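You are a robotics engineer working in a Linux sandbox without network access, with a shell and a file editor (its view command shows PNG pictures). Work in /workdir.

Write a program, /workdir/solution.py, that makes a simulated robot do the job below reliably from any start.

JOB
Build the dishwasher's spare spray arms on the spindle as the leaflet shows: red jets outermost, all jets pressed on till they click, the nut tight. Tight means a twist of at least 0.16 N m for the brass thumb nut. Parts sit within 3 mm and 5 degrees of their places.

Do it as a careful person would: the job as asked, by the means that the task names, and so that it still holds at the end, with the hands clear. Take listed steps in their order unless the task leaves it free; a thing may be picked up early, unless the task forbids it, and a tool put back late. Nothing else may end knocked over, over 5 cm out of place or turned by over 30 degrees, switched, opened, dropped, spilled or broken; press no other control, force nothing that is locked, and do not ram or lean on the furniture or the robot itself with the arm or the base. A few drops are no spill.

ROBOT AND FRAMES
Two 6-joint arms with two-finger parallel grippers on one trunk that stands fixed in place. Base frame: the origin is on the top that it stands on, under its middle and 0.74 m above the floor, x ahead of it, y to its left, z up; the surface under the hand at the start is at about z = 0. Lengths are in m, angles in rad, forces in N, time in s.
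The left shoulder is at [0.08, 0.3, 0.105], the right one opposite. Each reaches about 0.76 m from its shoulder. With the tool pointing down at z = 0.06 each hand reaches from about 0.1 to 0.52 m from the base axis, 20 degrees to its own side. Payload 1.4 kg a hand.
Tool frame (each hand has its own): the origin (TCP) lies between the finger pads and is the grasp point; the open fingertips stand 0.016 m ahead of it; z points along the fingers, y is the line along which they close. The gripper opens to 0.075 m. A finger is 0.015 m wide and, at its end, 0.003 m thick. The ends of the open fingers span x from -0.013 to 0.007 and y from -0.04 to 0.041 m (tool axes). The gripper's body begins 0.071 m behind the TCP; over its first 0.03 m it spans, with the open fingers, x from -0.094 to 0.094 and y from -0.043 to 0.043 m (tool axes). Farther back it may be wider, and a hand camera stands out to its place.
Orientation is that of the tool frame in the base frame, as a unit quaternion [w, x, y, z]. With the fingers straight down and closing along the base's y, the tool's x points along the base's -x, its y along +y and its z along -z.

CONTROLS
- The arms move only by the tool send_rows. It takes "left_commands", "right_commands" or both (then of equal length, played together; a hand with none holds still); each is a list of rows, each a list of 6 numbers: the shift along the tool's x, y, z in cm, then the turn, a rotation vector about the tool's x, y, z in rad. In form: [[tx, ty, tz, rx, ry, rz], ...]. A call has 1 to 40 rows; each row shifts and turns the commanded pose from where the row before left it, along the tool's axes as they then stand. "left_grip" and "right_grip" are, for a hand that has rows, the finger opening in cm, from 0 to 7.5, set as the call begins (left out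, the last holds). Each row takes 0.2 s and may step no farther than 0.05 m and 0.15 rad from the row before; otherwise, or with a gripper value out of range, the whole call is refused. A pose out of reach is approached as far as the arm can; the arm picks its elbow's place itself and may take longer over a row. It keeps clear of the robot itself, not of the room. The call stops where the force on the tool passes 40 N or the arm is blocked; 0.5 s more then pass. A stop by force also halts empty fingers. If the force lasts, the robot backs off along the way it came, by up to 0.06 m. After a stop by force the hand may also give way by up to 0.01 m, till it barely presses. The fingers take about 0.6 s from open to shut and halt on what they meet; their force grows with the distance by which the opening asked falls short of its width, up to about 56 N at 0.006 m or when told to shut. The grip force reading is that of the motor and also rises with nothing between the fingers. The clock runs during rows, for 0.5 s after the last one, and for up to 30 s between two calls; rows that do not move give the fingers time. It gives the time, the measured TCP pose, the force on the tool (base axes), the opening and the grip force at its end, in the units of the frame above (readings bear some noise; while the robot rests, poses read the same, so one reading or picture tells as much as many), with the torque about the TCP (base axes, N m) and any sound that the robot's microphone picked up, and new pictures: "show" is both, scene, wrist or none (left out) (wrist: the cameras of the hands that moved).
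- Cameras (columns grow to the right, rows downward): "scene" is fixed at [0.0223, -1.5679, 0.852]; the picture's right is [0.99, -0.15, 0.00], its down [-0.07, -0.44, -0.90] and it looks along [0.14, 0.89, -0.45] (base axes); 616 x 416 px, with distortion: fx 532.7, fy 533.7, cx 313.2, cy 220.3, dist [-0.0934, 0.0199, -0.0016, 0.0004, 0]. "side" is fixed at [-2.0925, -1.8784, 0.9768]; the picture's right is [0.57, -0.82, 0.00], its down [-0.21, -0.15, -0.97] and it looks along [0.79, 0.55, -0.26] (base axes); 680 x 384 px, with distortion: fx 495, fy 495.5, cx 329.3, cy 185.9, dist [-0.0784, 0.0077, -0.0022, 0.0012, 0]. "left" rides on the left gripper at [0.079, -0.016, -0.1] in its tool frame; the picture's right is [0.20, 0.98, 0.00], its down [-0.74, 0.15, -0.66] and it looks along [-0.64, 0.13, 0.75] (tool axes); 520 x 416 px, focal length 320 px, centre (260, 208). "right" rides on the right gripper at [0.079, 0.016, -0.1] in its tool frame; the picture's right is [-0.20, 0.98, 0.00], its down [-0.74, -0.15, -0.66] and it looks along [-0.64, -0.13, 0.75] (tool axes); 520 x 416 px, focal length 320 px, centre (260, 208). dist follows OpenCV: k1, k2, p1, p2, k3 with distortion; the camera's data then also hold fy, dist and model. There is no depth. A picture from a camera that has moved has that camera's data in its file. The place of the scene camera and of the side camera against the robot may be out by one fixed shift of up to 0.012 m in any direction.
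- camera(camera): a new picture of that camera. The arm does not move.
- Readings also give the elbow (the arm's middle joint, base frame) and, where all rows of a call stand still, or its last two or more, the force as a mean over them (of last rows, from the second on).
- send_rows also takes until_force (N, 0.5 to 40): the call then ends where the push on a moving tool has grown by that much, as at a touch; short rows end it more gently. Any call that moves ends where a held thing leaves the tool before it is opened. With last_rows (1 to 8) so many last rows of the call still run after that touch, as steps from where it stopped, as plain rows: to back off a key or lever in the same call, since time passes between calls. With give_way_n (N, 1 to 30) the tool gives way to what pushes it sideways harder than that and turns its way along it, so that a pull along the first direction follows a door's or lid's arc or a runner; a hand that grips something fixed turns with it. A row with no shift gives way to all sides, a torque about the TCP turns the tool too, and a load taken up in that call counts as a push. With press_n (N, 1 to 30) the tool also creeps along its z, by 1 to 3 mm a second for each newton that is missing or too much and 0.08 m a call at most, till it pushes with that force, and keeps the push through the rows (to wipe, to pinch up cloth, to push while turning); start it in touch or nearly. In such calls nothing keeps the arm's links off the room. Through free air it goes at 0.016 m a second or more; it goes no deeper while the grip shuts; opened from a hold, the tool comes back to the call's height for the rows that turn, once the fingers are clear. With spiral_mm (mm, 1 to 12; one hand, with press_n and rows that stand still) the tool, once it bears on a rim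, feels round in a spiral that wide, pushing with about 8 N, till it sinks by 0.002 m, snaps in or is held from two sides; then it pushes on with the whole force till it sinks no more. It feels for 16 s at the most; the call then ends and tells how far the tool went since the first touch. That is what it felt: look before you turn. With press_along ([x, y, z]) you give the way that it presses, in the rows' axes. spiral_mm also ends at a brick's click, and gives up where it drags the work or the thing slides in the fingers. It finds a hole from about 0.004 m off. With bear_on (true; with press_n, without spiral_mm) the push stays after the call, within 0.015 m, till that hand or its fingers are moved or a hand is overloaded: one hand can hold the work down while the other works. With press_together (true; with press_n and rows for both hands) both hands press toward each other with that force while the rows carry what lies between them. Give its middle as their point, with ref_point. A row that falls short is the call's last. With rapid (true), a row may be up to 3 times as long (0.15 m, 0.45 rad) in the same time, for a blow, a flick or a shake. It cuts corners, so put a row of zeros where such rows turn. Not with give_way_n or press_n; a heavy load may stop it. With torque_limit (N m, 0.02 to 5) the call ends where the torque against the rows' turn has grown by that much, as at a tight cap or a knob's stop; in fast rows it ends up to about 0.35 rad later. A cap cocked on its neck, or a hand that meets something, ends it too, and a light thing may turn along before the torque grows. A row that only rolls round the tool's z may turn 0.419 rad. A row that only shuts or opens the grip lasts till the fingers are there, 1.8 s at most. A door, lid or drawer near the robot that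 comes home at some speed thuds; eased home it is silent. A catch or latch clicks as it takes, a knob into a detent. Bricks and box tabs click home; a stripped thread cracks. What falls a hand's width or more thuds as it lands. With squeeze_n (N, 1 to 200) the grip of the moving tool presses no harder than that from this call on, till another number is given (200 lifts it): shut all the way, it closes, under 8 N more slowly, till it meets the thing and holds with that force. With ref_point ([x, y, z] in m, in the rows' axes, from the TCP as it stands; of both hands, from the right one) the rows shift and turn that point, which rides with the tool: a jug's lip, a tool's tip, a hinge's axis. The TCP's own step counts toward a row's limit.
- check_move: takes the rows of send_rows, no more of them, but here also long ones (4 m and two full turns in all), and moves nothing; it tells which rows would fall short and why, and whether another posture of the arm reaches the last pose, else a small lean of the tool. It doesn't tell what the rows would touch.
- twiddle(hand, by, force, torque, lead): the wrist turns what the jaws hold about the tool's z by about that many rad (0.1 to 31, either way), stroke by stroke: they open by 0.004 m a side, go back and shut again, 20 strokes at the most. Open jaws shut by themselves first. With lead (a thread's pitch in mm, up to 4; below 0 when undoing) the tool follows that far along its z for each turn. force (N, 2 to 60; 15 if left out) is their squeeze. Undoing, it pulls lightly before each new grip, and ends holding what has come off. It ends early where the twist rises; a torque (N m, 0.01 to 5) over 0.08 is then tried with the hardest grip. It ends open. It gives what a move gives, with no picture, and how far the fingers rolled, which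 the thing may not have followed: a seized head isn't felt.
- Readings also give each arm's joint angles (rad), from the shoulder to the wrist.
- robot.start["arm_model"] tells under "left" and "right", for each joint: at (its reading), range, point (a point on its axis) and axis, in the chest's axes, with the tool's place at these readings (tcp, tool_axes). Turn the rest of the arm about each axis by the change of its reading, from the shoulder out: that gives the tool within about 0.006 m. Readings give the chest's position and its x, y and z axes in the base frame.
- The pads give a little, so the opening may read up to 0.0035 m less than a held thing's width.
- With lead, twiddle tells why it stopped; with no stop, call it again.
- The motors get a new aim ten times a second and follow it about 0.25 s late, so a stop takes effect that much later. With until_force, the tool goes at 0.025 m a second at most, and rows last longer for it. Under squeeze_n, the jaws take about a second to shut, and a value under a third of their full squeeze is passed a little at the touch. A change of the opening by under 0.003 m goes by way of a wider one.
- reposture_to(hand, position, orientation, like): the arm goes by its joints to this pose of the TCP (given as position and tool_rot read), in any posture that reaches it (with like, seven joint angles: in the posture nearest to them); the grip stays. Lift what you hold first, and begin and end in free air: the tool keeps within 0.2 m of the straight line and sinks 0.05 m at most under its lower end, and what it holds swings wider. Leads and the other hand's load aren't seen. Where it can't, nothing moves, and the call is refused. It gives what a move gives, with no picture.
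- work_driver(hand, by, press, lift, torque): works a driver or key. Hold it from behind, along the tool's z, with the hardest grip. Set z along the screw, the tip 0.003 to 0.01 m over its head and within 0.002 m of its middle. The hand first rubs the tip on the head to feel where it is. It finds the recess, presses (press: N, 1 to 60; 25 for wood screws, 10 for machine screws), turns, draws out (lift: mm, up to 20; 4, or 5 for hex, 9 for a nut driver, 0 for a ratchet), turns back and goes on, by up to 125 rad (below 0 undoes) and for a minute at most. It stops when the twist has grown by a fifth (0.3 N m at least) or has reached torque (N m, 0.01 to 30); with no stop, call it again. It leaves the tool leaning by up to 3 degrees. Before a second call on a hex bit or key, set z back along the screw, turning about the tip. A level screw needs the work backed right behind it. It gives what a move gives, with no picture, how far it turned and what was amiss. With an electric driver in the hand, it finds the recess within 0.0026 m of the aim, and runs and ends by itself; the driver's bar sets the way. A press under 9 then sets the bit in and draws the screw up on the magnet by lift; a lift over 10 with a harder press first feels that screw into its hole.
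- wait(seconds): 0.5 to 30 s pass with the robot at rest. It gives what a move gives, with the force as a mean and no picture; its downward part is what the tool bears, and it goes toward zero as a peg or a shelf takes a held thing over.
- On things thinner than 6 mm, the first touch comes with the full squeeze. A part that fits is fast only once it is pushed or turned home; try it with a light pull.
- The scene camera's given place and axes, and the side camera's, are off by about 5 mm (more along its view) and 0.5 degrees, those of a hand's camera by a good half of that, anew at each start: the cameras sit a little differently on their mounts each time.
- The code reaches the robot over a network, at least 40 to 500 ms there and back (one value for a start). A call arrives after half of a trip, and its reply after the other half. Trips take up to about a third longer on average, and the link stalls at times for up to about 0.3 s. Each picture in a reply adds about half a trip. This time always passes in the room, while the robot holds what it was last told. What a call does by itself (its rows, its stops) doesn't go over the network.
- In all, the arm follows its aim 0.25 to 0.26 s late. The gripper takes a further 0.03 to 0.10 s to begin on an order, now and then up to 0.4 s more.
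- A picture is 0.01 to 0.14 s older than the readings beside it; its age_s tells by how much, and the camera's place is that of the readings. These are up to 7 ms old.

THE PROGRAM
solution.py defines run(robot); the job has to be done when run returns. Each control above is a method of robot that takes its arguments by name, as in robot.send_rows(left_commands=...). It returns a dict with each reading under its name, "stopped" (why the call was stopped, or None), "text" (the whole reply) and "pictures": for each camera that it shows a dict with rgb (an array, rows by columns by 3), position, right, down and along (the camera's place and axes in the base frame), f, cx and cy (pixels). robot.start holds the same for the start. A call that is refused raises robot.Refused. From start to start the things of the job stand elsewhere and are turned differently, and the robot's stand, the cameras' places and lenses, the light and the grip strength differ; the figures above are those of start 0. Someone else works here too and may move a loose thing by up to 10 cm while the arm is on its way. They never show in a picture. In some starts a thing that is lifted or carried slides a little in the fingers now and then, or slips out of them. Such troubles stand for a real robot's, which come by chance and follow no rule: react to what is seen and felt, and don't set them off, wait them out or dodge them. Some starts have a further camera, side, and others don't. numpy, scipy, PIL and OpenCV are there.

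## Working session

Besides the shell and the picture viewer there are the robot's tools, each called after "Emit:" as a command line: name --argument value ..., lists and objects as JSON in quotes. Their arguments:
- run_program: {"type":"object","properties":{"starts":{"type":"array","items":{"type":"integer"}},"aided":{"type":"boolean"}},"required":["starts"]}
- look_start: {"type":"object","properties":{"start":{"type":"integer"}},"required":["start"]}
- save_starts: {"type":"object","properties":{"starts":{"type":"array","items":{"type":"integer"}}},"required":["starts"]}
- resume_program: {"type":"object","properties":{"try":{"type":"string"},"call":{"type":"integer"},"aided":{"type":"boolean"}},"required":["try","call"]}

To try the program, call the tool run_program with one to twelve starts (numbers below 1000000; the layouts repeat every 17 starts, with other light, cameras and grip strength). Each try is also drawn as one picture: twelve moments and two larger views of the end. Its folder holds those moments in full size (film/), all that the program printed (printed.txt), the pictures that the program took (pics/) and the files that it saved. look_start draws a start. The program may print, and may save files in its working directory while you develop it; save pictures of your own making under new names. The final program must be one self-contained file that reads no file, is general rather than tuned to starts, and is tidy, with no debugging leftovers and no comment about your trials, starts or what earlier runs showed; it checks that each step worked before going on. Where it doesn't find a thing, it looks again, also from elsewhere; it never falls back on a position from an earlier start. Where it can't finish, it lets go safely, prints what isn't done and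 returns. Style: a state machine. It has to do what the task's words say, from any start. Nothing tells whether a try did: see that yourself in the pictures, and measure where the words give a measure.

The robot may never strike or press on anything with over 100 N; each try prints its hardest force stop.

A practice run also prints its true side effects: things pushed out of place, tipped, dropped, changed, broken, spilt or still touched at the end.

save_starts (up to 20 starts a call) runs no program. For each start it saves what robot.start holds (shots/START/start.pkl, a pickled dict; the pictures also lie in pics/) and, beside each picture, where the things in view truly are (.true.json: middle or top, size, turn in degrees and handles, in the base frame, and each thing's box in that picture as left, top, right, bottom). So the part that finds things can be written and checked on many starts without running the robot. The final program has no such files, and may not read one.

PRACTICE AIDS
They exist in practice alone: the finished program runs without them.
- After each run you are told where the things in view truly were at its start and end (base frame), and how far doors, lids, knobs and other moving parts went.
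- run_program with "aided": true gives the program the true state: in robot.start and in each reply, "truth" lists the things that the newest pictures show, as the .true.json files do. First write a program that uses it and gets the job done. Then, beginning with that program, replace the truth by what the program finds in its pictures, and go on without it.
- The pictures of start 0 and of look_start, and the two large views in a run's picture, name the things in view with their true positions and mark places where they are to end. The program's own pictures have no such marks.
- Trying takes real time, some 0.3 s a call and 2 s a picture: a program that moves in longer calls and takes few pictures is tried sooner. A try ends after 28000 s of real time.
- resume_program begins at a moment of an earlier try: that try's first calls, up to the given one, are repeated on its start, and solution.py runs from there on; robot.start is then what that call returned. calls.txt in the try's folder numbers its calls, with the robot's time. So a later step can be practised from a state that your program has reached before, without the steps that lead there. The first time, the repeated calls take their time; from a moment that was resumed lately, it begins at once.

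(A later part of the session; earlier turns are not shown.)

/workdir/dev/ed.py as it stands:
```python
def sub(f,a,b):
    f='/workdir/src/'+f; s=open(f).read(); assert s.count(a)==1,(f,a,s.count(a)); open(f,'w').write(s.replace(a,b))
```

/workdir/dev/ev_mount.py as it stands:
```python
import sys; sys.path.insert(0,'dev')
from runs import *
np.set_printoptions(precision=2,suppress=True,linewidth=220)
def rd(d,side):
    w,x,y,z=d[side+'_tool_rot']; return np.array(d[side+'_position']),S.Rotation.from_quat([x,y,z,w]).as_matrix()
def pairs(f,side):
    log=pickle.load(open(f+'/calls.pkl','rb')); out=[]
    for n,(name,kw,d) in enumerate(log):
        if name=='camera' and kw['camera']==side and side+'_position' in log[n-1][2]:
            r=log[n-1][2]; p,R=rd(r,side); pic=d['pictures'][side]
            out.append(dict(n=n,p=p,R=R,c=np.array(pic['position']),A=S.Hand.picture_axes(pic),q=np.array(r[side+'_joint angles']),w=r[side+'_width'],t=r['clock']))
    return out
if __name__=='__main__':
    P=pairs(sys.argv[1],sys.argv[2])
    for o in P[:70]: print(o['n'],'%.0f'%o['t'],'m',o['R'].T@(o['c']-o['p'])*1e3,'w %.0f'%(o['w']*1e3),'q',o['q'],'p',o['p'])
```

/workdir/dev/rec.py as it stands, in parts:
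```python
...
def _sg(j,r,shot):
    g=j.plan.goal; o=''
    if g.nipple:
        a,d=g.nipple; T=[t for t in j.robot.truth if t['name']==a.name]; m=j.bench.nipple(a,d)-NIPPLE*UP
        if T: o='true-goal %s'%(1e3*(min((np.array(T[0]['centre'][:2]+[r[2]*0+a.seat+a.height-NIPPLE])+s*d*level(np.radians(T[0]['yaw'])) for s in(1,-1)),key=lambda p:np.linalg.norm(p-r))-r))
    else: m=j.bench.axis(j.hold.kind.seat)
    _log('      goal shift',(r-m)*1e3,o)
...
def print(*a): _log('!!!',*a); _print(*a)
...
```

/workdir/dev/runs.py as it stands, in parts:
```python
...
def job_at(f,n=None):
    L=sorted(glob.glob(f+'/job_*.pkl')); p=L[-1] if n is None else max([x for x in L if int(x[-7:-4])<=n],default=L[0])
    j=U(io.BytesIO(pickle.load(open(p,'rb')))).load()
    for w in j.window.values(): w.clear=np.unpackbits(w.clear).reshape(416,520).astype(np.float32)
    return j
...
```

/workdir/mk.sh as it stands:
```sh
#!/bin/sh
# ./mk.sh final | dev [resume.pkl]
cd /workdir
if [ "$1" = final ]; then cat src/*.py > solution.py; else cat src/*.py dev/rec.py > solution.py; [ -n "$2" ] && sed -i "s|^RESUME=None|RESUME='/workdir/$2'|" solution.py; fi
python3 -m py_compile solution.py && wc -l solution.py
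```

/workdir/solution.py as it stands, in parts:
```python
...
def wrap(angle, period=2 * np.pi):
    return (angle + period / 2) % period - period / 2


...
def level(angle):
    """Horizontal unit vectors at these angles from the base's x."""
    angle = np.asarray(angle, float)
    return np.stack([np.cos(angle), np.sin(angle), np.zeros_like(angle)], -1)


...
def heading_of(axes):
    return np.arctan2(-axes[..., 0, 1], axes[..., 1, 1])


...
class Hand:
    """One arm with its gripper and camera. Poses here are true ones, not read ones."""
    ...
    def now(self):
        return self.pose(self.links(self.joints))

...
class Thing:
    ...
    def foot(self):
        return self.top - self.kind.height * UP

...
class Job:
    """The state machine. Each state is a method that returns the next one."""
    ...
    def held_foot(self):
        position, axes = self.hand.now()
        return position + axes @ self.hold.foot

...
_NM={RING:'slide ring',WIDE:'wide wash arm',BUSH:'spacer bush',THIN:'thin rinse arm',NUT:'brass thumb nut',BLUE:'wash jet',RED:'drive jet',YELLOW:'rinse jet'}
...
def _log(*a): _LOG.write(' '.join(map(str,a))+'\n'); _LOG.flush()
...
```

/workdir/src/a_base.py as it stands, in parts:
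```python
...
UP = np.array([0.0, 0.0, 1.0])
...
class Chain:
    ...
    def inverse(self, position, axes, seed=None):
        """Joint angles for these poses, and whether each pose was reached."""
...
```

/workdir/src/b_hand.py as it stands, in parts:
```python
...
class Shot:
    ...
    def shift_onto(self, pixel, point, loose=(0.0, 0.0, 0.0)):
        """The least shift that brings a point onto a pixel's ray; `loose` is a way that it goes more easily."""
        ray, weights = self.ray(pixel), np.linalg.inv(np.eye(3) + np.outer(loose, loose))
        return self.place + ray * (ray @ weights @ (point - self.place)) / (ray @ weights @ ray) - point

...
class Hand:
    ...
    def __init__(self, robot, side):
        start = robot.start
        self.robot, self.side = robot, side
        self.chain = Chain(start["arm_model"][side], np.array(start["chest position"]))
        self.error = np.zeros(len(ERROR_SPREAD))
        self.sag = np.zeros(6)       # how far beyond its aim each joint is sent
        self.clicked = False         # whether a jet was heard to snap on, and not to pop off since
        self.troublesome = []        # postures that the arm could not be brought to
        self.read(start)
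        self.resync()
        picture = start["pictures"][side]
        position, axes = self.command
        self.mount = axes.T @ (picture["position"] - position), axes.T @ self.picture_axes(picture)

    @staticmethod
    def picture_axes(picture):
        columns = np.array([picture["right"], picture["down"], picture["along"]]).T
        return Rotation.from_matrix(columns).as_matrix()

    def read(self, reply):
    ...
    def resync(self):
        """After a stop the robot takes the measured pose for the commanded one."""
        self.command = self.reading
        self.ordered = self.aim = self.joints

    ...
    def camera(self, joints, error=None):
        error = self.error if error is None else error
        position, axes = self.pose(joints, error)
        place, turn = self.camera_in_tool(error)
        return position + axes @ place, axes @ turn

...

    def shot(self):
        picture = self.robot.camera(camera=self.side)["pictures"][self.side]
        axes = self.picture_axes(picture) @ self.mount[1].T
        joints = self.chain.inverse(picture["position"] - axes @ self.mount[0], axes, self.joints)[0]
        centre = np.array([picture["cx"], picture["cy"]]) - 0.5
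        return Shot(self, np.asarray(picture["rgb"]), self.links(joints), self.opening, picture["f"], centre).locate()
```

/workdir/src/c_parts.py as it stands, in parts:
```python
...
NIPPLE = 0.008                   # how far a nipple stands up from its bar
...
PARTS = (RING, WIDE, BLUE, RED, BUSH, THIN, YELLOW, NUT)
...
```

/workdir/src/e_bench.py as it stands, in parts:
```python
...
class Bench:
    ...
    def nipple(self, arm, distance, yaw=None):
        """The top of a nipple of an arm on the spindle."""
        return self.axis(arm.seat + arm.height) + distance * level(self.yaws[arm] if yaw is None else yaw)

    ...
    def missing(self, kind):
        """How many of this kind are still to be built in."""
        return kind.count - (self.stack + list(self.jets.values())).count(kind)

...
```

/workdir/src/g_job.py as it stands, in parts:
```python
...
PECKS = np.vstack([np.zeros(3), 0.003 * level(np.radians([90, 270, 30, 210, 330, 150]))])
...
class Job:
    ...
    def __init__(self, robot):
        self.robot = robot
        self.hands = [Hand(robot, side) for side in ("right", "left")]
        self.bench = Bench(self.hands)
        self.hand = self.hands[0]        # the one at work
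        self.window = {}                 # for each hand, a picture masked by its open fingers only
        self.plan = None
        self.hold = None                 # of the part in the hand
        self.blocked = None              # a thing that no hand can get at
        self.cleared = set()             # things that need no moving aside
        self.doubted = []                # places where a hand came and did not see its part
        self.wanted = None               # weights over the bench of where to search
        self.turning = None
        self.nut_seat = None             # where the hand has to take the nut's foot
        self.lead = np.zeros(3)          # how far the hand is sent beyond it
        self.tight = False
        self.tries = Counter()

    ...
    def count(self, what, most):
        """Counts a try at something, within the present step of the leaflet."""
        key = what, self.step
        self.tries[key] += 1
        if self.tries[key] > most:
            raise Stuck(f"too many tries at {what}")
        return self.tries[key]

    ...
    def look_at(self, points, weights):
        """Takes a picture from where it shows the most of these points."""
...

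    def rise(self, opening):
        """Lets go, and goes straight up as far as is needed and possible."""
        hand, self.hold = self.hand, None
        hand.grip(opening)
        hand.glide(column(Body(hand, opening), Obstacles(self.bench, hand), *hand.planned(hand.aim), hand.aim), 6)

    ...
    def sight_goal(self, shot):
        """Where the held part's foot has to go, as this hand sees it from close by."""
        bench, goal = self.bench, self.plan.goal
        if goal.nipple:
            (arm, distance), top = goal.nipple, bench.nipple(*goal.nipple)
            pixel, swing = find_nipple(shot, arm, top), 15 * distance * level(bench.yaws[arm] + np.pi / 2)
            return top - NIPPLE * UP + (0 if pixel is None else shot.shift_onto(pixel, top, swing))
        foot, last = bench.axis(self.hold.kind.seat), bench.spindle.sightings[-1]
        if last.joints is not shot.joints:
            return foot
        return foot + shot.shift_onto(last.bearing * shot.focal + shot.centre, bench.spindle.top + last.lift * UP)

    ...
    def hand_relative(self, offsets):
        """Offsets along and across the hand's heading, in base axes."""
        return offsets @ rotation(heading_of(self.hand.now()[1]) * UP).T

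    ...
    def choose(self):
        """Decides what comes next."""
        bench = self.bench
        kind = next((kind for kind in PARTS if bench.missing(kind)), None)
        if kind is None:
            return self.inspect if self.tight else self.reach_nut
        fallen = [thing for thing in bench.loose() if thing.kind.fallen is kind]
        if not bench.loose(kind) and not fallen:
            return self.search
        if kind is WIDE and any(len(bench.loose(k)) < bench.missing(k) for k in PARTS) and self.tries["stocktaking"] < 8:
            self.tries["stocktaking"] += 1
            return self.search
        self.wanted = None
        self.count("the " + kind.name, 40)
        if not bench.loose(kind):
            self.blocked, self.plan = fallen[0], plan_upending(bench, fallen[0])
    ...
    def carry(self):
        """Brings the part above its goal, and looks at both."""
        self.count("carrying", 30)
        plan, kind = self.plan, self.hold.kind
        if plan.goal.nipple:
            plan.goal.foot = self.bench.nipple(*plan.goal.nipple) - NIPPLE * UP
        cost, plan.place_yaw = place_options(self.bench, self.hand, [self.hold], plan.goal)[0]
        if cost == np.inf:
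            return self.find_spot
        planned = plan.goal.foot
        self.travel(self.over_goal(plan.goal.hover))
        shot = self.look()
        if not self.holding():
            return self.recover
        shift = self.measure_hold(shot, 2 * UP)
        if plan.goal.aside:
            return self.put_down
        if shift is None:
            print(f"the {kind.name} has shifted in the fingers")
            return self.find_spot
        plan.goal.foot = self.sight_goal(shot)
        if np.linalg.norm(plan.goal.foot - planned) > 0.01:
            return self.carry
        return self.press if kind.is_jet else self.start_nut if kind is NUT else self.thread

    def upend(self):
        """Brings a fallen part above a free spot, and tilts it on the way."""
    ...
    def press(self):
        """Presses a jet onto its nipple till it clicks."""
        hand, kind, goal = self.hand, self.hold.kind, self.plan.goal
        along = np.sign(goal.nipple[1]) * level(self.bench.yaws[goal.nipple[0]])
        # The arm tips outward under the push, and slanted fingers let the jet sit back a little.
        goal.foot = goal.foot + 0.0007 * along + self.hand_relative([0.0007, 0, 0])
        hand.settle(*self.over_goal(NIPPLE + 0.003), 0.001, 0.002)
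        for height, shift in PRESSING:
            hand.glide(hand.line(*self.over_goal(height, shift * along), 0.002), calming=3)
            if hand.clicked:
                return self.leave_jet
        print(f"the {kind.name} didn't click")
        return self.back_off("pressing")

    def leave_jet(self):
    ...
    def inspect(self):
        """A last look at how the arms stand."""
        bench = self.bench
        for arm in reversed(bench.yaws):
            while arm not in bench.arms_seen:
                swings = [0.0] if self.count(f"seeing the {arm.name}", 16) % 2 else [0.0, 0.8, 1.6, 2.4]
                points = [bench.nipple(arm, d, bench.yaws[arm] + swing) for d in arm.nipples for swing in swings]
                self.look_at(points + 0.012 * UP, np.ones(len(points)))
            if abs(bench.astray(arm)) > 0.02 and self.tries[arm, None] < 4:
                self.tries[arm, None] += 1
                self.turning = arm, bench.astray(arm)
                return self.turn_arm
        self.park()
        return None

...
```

```bash
cd /workdir; python3 - <<'E'
import sys; sys.path.insert(0,'dev')
from ev_mount import *
E=[]
for f in sorted(glob.glob('runs/03[78]_*')):
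    j=job_at(f)
    for h in j.hands:
        P=pairs(f,h.side); A=np.vstack([np.c_[o['R'],-np.eye(3)] for o in P]); y=np.concatenate([o['c']-o['p'] for o in P]); x=np.linalg.lstsq(A,y,rcond=None)[0]
        # old model: tcp_shot = c - R@mount ; true camera = tcp_shot + R@(mount+err) ; new: tcp=c+b-R@m0
        e=h.error[6:9]; print(f[-8:],h.side[0],'m0',x[:3]*1e3,'cam shift err',e*1e3,'in cam axes',e@h.mount[1]*1e3,'mount+err-m0',(h.mount[0]+e-x[:3])*1e3,'turn',np.degrees(h.error[9:12]))
        E.append(np.r_[e*1e3,(h.mount[0]+e-x[:3])*1e3,(h.mount[0]-x[:3])*1e3])
E=np.array(E); print(E.mean(0),E.std(0))
E
```

```text
_start80 r m0 [  78.72   16.35 -100.05] cam shift err [ 2.48 -2.02  5.78] in cam axes [-2.48 -5.32  3.03] mount+err-m0 [ 0.62 -1.77  5.69] turn [-0.6  -0.01  0.12]
_start80 l m0 [  78.7   -16.3  -100.16] cam shift err [-3.79 -1.14  3.47] in cam axes [-1.89  0.34  4.9 ] mount+err-m0 [-3.38 -1.87  3.32] turn [-0.21 -0.44  0.14]
_start81 r m0 [  78.68   16.33 -100.09] cam shift err [ 0.63 -0.05  0.33] in cam axes [-0.18 -0.67 -0.15] mount+err-m0 [0.71 1.2  0.54] turn [ 0.18  0.31 -0.14]
_start81 l m0 [  78.72  -16.33 -100.12] cam shift err [0.14 0.53 3.29] in cam axes [ 0.56 -2.19  2.46] mount+err-m0 [-0.66 -0.39  3.23] turn [-0.37 -0.47  0.55]
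_start82 r m0 [  78.69   16.3  -100.07] cam shift err [ 1.79 -1.32 -5.31] in cam axes [-1.65  2.36 -4.98] mount+err-m0 [ 2.62 -0.19 -5.04] turn [ 0.12  0.56 -0.58]
_start82 l m0 [  78.69  -16.34 -100.  ] cam shift err [ 2.08 -0.04 -1.74] in cam axes [ 0.38 -0.4  -2.66] mount+err-m0 [ 1.51 -0.05 -2.04] turn [-0.28  0.21  0.02]
_start83 r m0 [  78.66   16.32 -100.  ] cam shift err [-3.88  2.24  1.56] in cam axes [2.97 1.5  3.37] mount+err-m0 [-3.94  0.35  2.  ] turn [ 0.11 -0.51  0.49]
_start83 l m0 [  78.67  -16.27 -100.08] cam shift err [-1.4  -2.63  0.21] in cam axes [-2.86  0.5   0.71] mount+err-m0 [-0.47 -1.9   0.22] turn [ 0.17  0.08 -0.2 ]
_start84 r m0 [  78.7    16.32 -100.09] cam shift err [ 1.44 -1.35  0.45] in cam axes [-1.62 -1.15 -0.4 ] mount+err-m0 [-0.34 -0.71  0.16] turn [-0.3   0.4  -0.35]
_start84 l m0 [ 78.69 -16.31 -99.93] cam shift err [-3.89  2.89  5.23] in cam axes [ 2.03 -0.12  6.83] mount+err-m0 [-3.1   1.8   4.91] turn [ 0.38 -0.3   0.22]
_start85 r m0 [ 78.7   16.32 -99.95] cam shift err [-2.22 -0.25  5.29] in cam axes [ 0.2  -1.8   5.45] mount+err-m0 [-3.   -2.28  5.56] turn [-0.17 -0.86  0.85]
_start85 l m0 [  78.69  -16.3  -100.03] cam shift err [ 1.42 -4.06 -2.61] in cam axes [-3.69  0.04 -3.42] mount+err-m0 [ 2.   -3.06 -2.98] turn [ 0.1   0.62 -0.04]
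_start86 r m0 [  78.83   16.32 -100.06] cam shift err [-6.33 -1.3   2.43] in cam axes [0.02 3.28 6.08] mount+err-m0 [-7.7  -0.22  2.74] turn [-0.25  0.42 -0.33]
_start86 l m0 [  78.69  -16.23 -100.01] cam shift err [0.35 1.11 2.44] in cam axes [ 1.16 -1.69  1.77] mount+err-m0 [ 0.8  -0.1   2.27] turn [ 0.06 -0.33  0.03]
_start87 r m0 [  78.72   16.31 -100.01] cam shift err [-5.89  2.97 -0.41] in cam axes [4.09 4.16 3.1 ] mount+err-m0 [-4.47  1.73 -0.16] turn [ 0.61 -0.71  0.22]
_start87 l m0 [  78.65  -16.31 -100.11] cam shift err [ 0.77 -1.73 -0.24] in cam axes [-1.54 -0.68 -0.9 ] mount+err-m0 [ 0.22 -0.66 -0.2 ] turn [-0.07  0.45  0.04]
_start88 r m0 [  78.7    16.33 -100.11] cam shift err [ 3.8  -0.71 -7.19] in cam axes [-1.46  2.04 -7.77] mount+err-m0 [ 5.12  0.79 -7.05] turn [ 0.14  0.21 -0.56]
_start88 l m0 [ 78.65 -16.32 -99.79] cam shift err [-0.56  1.67  5.37] in cam axes [ 1.53 -2.86  4.63] mount+err-m0 [-1.8   1.44  4.8 ] turn [-0.52  0.21 -0.33]
_start89 r m0 [  78.67   16.29 -100.12] cam shift err [ 0.58  0.33 -0.92] in cam axes [ 0.21  0.13 -1.11] mount+err-m0 [ 0.38 -1.16 -0.92] turn [ 0.21 -0.62  1.02]
_start89 l m0 [  78.71  -16.33 -100.06] cam shift err [-4.14  1.02  5.47] in cam axes [ 0.17 -0.38  6.92] mount+err-m0 [-3.28  1.85  5.19] turn [ 0.07  0.34 -0.21]
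_start90 r m0 [  78.68   16.36 -100.14] cam shift err [ 4.9  -2.24 -4.89] in cam axes [-3.18 -0.07 -6.54] mount+err-m0 [ 5.44 -0.75 -4.65] turn [ 0.3   0.39 -0.58]
_start90 l m0 [  78.65  -16.3  -100.08] cam shift err [2.41 0.16 0.15] in cam axes [ 0.65 -1.86 -1.42] mount+err-m0 [ 1.3  -0.49 -0.19] turn [-0.27 -0.64  0.49]
_start91 r m0 [  78.71   16.28 -100.17] cam shift err [-1.98 -3.42  2.38] in cam axes [-2.94  0.42  3.53] mount+err-m0 [-0.84 -1.72  2.49] turn [ 0.18  0.37 -0.33]
_start91 l m0 [  78.66  -16.31 -100.19] cam shift err [ 3.28  1.55 -1.57] in cam axes [ 2.19 -1.15 -3.08] mount+err-m0 [ 2.19  1.06 -1.76] turn [-0.23 -0.24  0.09]
start101 r m0 [  78.65   16.29 -100.16] cam shift err [-0.15  0.54 -3.93] in cam axes [ 0.56  2.62 -2.94] mount+err-m0 [ 1.12  1.29 -3.74] turn [-0.01  0.32 -0.38]
start101 l m0 [  78.69  -16.31 -100.27] cam shift err [-0.46 -3.27 -1.4 ] in cam axes [-3.29  0.76 -1.19] mount+err-m0 [-1.28 -2.75 -1.14] turn [-0.02  0.05 -0.11]
start102 r m0 [  78.66   16.29 -100.2 ] cam shift err [ 1.15  2.86 -2.11] in cam axes [ 2.58  0.09 -2.71] mount+err-m0 [ 2.79  1.31 -1.93] turn [ 0.18 -0.67  0.4 ]
start102 l m0 [  78.7   -16.34 -100.11] cam shift err [-0.21 -3.76 -4.25] in cam axes [-3.72  2.37 -3.57] mount+err-m0 [-0.54 -2.61 -4.41] turn [ 0.09  0.65 -0.35]
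start103 r m0 [  78.66   16.3  -100.23] cam shift err [ 0.64  2.15 -1.61] in cam axes [ 1.97  0.26 -1.91] mount+err-m0 [ 0.24  0.74 -1.28] turn [-0.04 -0.99  0.74]
start103 l m0 [  78.56  -16.36 -100.24] cam shift err [-5.17  2.13 -0.73] in cam axes [1.04 4.63 3.04] mount+err-m0 [-3.89  2.64 -0.75] turn [0.43 0.13 0.17]
start104 r m0 [  78.72   16.3  -100.04] cam shift err [-6.21  5.66  3.08] in cam axes [6.79 1.72 5.57] mount+err-m0 [-6.    4.05  3.27] turn [ 0.3  -0.65  0.5 ]
start104 l m0 [  78.68  -16.28 -100.11] cam shift err [ 1.03 -0.92 -3.19] in cam axes [-0.69  1.19 -3.19] mount+err-m0 [ 1.31 -0.24 -3.28] turn [-0.1   0.09 -0.29]
start105 r m0 [  78.68   16.3  -100.22] cam shift err [ 2.58 -3.01 -1.02] in cam axes [-3.47 -0.78 -2.03] mount+err-m0 [ 2.52 -1.17 -0.29] turn [ 0.2   0.72 -0.76]
start105 l m0 [  78.63  -16.34 -100.04] cam shift err [ 0.2   0.15 -0.61] in cam axes [ 0.18  0.28 -0.57] mount+err-m0 [-0.42 -0.56 -0.81] turn [-0.12 -0.53  0.16]
start106 r m0 [  78.68   16.28 -100.29] cam shift err [ 1.57 -0.42  0.08] in cam axes [-0.73 -1.15 -0.9 ] mount+err-m0 [-0.05 -1.2   0.82] turn [-0.17 -0.12  0.1 ]
start106 l m0 [  78.71  -16.31 -100.14] cam shift err [-2.59  1.95  0.74] in cam axes [1.39 1.72 2.49] mount+err-m0 [-1.62  1.66  0.3 ] turn [-0.05 -0.02 -0.13]
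start107 r m0 [ 79.79  16.53 -98.97] cam shift err [-5.1   3.59 -4.57] in cam axes [ 4.55  6.22 -0.64] mount+err-m0 [-3.9   2.28 -4.65] turn [ 0.01 -0.66  0.37]
start107 l m0 [  78.69  -16.31 -100.05] cam shift err [ 0.07 -1.63  3.73] in cam axes [-1.58 -2.75  2.55] mount+err-m0 [-0.09 -0.57  3.56] turn [-0.05  0.67 -0.15]
start108 r m0 [  78.66   16.31 -100.16] cam shift err [-0.24 -4.49 -0.62] in cam axes [-4.34  1.28  0.29] mount+err-m0 [-1.08 -2.35 -0.52] turn [-0.24  0.82 -0.73]
start108 l m0 [  78.68  -16.27 -100.17] cam shift err [-0.   -0.74  0.21] in cam axes [-0.72 -0.25  0.07] mount+err-m0 [-0.01 -2.17  0.23] turn [-0.08 -0.39  0.02]
start109 r m0 [ 78.66  16.28 -99.89] cam shift err [ 0.26 -1.19 -2.02] in cam axes [-1.22  1.32 -1.54] mount+err-m0 [ 0.61 -2.53 -2.41] turn [-0.08 -0.69  0.04]
start109 l m0 [  78.64  -16.38 -100.14] cam shift err [-3.9  -1.46  1.01] in cam axes [-2.22  2.    3.08] mount+err-m0 [-3.71 -0.56  0.85] turn [ 0.22  0.66 -0.33]
start110 r m0 [  78.67   16.28 -100.04] cam shift err [-4.61 -0.26  3.25] in cam axes [0.69 1.32 5.45] mount+err-m0 [-3.64  0.64  3.57] turn [0.44 0.   0.02]
start110 l m0 [  78.72  -16.28 -100.16] cam shift err [ 0.16 -2.45  2.12] in cam axes [-2.36 -1.88  1.18] mount+err-m0 [-0.82 -2.23  1.99] turn [-0.12  0.2   0.11]
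start111 r m0 [  78.64   16.28 -100.09] cam shift err [-0.57  0.6  -0.34] in cam axes [0.7  0.55 0.03] mount+err-m0 [ 0.79  0.15 -0.05] turn [ 0.49 -0.17 -0.43]
start111 l m0 [  78.69  -16.31 -100.  ] cam shift err [-2.06 -1.37  6.06] in cam axes [-1.75 -2.67  5.71] mount+err-m0 [-2.19 -0.55  5.89] turn [-0.2   0.13 -0.35]
start112 r m0 [ 78.69  16.34 -99.96] cam shift err [-2.9  -1.56  0.41] in cam axes [-0.94  2.12  2.38] mount+err-m0 [-0.99 -1.78  0.61] turn [-0.22  0.23 -0.02]
start112 l m0 [  78.73  -16.24 -100.23] cam shift err [ 4.01 -0.55 -1.23] in cam axes [ 0.28 -2.24 -3.57] mount+err-m0 [ 3.08  0.34 -1.66] turn [-0.52  0.39 -0.03]
[-0.64 -0.32  0.25 -0.58 -0.28  0.26  0.06  0.04  0.01] [2.81 2.13 3.11 2.64 1.59 3.07 0.97 1.12 0.29]
```

```bash
cd /workdir; grep -h -B1 "goal shift" runs/03[78]_*/log.txt | grep -c "goal shift"; for f in runs/03[78]_*; do echo -n "$(grep -A1 'goal shift \[-\?0\. *-\?0\. *-\?0\. *\]' $f/log.txt | grep -c PRESS) "; done; echo
python3 - <<'E'
import sys; sys.path.insert(0,'dev')
from ed import sub
sub('b_hand.py','''        self.read(start)
        self.resync()
        picture = start["pictures"][side]
        position, axes = self.command
        self.mount = axes.T @ (picture["position"] - position), axes.T @ self.picture_axes(picture)
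''','''        self.camera_shifts = []      # of each picture: the tool's axes, the base's, and the way from TCP to camera
        self.read(start)
        self.resync()
        picture, axes = start["pictures"][side], self.chain.tool
        self.mount = axes.T @ (picture["position"] - self.chain.tcp), axes.T @ self.picture_axes(picture)
''')
sub('b_hand.py','''    def shot(self):
        picture = self.robot.camera(camera=self.side)["pictures"][self.side]
        axes = self.picture_axes(picture) @ self.mount[1].T
        joints = self.chain.inverse(picture["position"] - axes @ self.mount[0], axes, self.joints)[0]
''','''    def shot(self):
        """Takes a picture. Its camera's place is the read TCP, plus a shift in the tool's axes and one in the base's."""
        picture = self.robot.camera(camera=self.side)["pictures"][self.side]
        axes = self.picture_axes(picture) @ self.mount[1].T
        self.camera_shifts.append(np.c_[axes, np.eye(3), picture["position"] - self.reading[0]])
        table = np.vstack(self.camera_shifts)
        shift = table[-3:, :6] @ np.linalg.lstsq(table[:, :6], table[:, 6], rcond=None)[0]
        joints = self.chain.inverse(picture["position"] - shift, axes, self.joints)[0]
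''')
sub('g_job.py','''        self.turning = None
''','''        self.turning = None
        self.swung = None                # an arm that a failed press may have turned
''')
sub('g_job.py','''    def rise(self, opening):
''','''    def look_for(self, arm):
        """Looks from one place after another, till a picture shows how an arm on the spindle stands."""
        bench = self.bench
        while arm not in bench.arms_seen:
            swings = [0.0] if self.count(f"seeing the {arm.name}", 16) % 2 else [0.0, 0.8, 1.6, 2.4]
            points = [bench.nipple(arm, d, bench.yaws[arm] + swing) for d in arm.nipples for swing in swings]
            self.look_at(points + 0.012 * UP, np.ones(len(points)))

    def rise(self, opening):
''')
sub('g_job.py','''            while arm not in bench.arms_seen:
                swings = [0.0] if self.count(f"seeing the {arm.name}", 16) % 2 else [0.0, 0.8, 1.6, 2.4]
                points = [bench.nipple(arm, d, bench.yaws[arm] + swing) for d in arm.nipples for swing in swings]
                self.look_at(points + 0.012 * UP, np.ones(len(points)))
            if abs(bench.astray''','''            self.look_for(arm)
            if abs(bench.astray''')
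sub('g_job.py','''        """Where the held part's foot has to go, as this hand sees it from close by."""
''','''        """Where the held part's foot has to go, as this hand sees it from close by; None if that isn't known."""
''')
sub('g_job.py','''            return top - NIPPLE * UP + (0 if pixel is None else shot.shift_onto(pixel, top, swing))
''','''            if pixel is None and arm is self.swung and arm not in bench.arms_seen:
                return None
            return top - NIPPLE * UP + (0 if pixel is None else shot.shift_onto(pixel, top, swing))
''')
sub('g_job.py','''        plan.goal.foot = self.sight_goal(shot)
        if np.linalg.norm(plan.goal.foot - planned) > 0.01:
''','''        plan.goal.foot = self.sight_goal(shot)
        if plan.goal.foot is None:
            print("the nipple isn't where it was")
            return self.find_spot
        if np.linalg.norm(plan.goal.foot - planned) > 0.01:
''')
sub('g_job.py','''        bench = self.bench
        kind = next((kind for kind in PARTS if bench.missing(kind)), None)
''','''        bench = self.bench
        if self.swung is not None:
            self.look_for(self.swung)
            self.swung = None
        kind = next((kind for kind in PARTS if bench.missing(kind)), None)
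''')
sub('g_job.py','''        goal.foot = goal.foot + 0.0007 * along + self.hand_relative([0.0007, 0, 0])
''','''        aside = 0.6 * PECKS[max(self.tries["pressing", self.step] - 1, 0) % len(PECKS)]
        goal.foot = goal.foot + 0.0007 * along + self.hand_relative(aside + [0.0007, 0, 0])
''')
sub('g_job.py','''        print(f"the {kind.name} didn't click")
''','''        print(f"the {kind.name} didn't click")
        self.swung = goal.nipple[0]
''')
E
python3 - <<'E'
s=open('/workdir/dev/rec.py').read()
s=s.replace("""    g=j.plan.goal; o=''
""","""    g=j.plan.goal; o=''
    if r is None: return
""")
open('/workdir/dev/rec.py','w').write(s)
E
./mk.sh dev; grep -n "swung" src/g_job.py
```

```text
388
0 0 0 0 0 0 0 0 0 0 0 0 0 0 0 0 0 0 0 0 0 0 0 9 
2425 solution.py
46:        self.swung = None                # an arm that a failed press may have turned
158:        swung = [trace_part(shot, kind, pivot + turn @ (top - pivot), 0.006, turn @ upward, 0.03)[1] for turn in swings]
159:        if quality < 0.52 or max(swung, default=0) > quality + 0.03:
177:            if pixel is None and arm is self.swung and arm not in bench.arms_seen:
237:        if self.swung is not None:
238:            self.look_for(self.swung)
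239:            self.swung = None
472:        self.swung = goal.nipple[0]
```

```bash
cd /workdir; cat > dev/exp2.py <<'E'

_press0=Job.press
def _exp_press(self):
    hand, kind, goal = self.hand, self.hold.kind, self.plan.goal
    along = np.sign(goal.nipple[1]) * level(self.bench.yaws[goal.nipple[0]]); across=np.cross(UP,along); B=np.array([along,across,UP]); g0=goal.foot.copy()
    def settle(*a,**k):
        r=Hand.settle(hand,*a,**k); shot=hand.shot(); T=self.robot.truth
        J=[t for t in T if t['name']==_NM[kind]]; A=[t for t in T if t['name']==goal.nipple[0].name]
        if J and A:
            J=min(J,key=lambda t:np.linalg.norm(t['centre']-g0)); A=A[0]; n=min((np.array(A['centre'][:2]+[g0[2]])+s*goal.nipple[1]*level(np.radians(A['yaw'])) for s in(1,-1)),key=lambda p:np.linalg.norm(p-g0))
            _log('      precontact #%d'%self.robot.n,'believed',B@(self.held_foot()-g0)*1e3,'true',B@(np.array(J['centre'])-0.0075*UP-n)*1e3,'head %.0f'%np.degrees(wrap(heading_of(hand.now()[1])-np.arctan2(along[1],along[0]))),'d',abs(goal.nipple[1]),'tilt',self.hold.tilt)
        return r
    hand.settle=settle
    try: return _press0(self)
    finally: del hand.settle
Job.press=_exp_press
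E
./mk.sh dev; cat dev/exp2.py >> solution.py; cp -r src bak/src_040
```

```text
2425 solution.py
```

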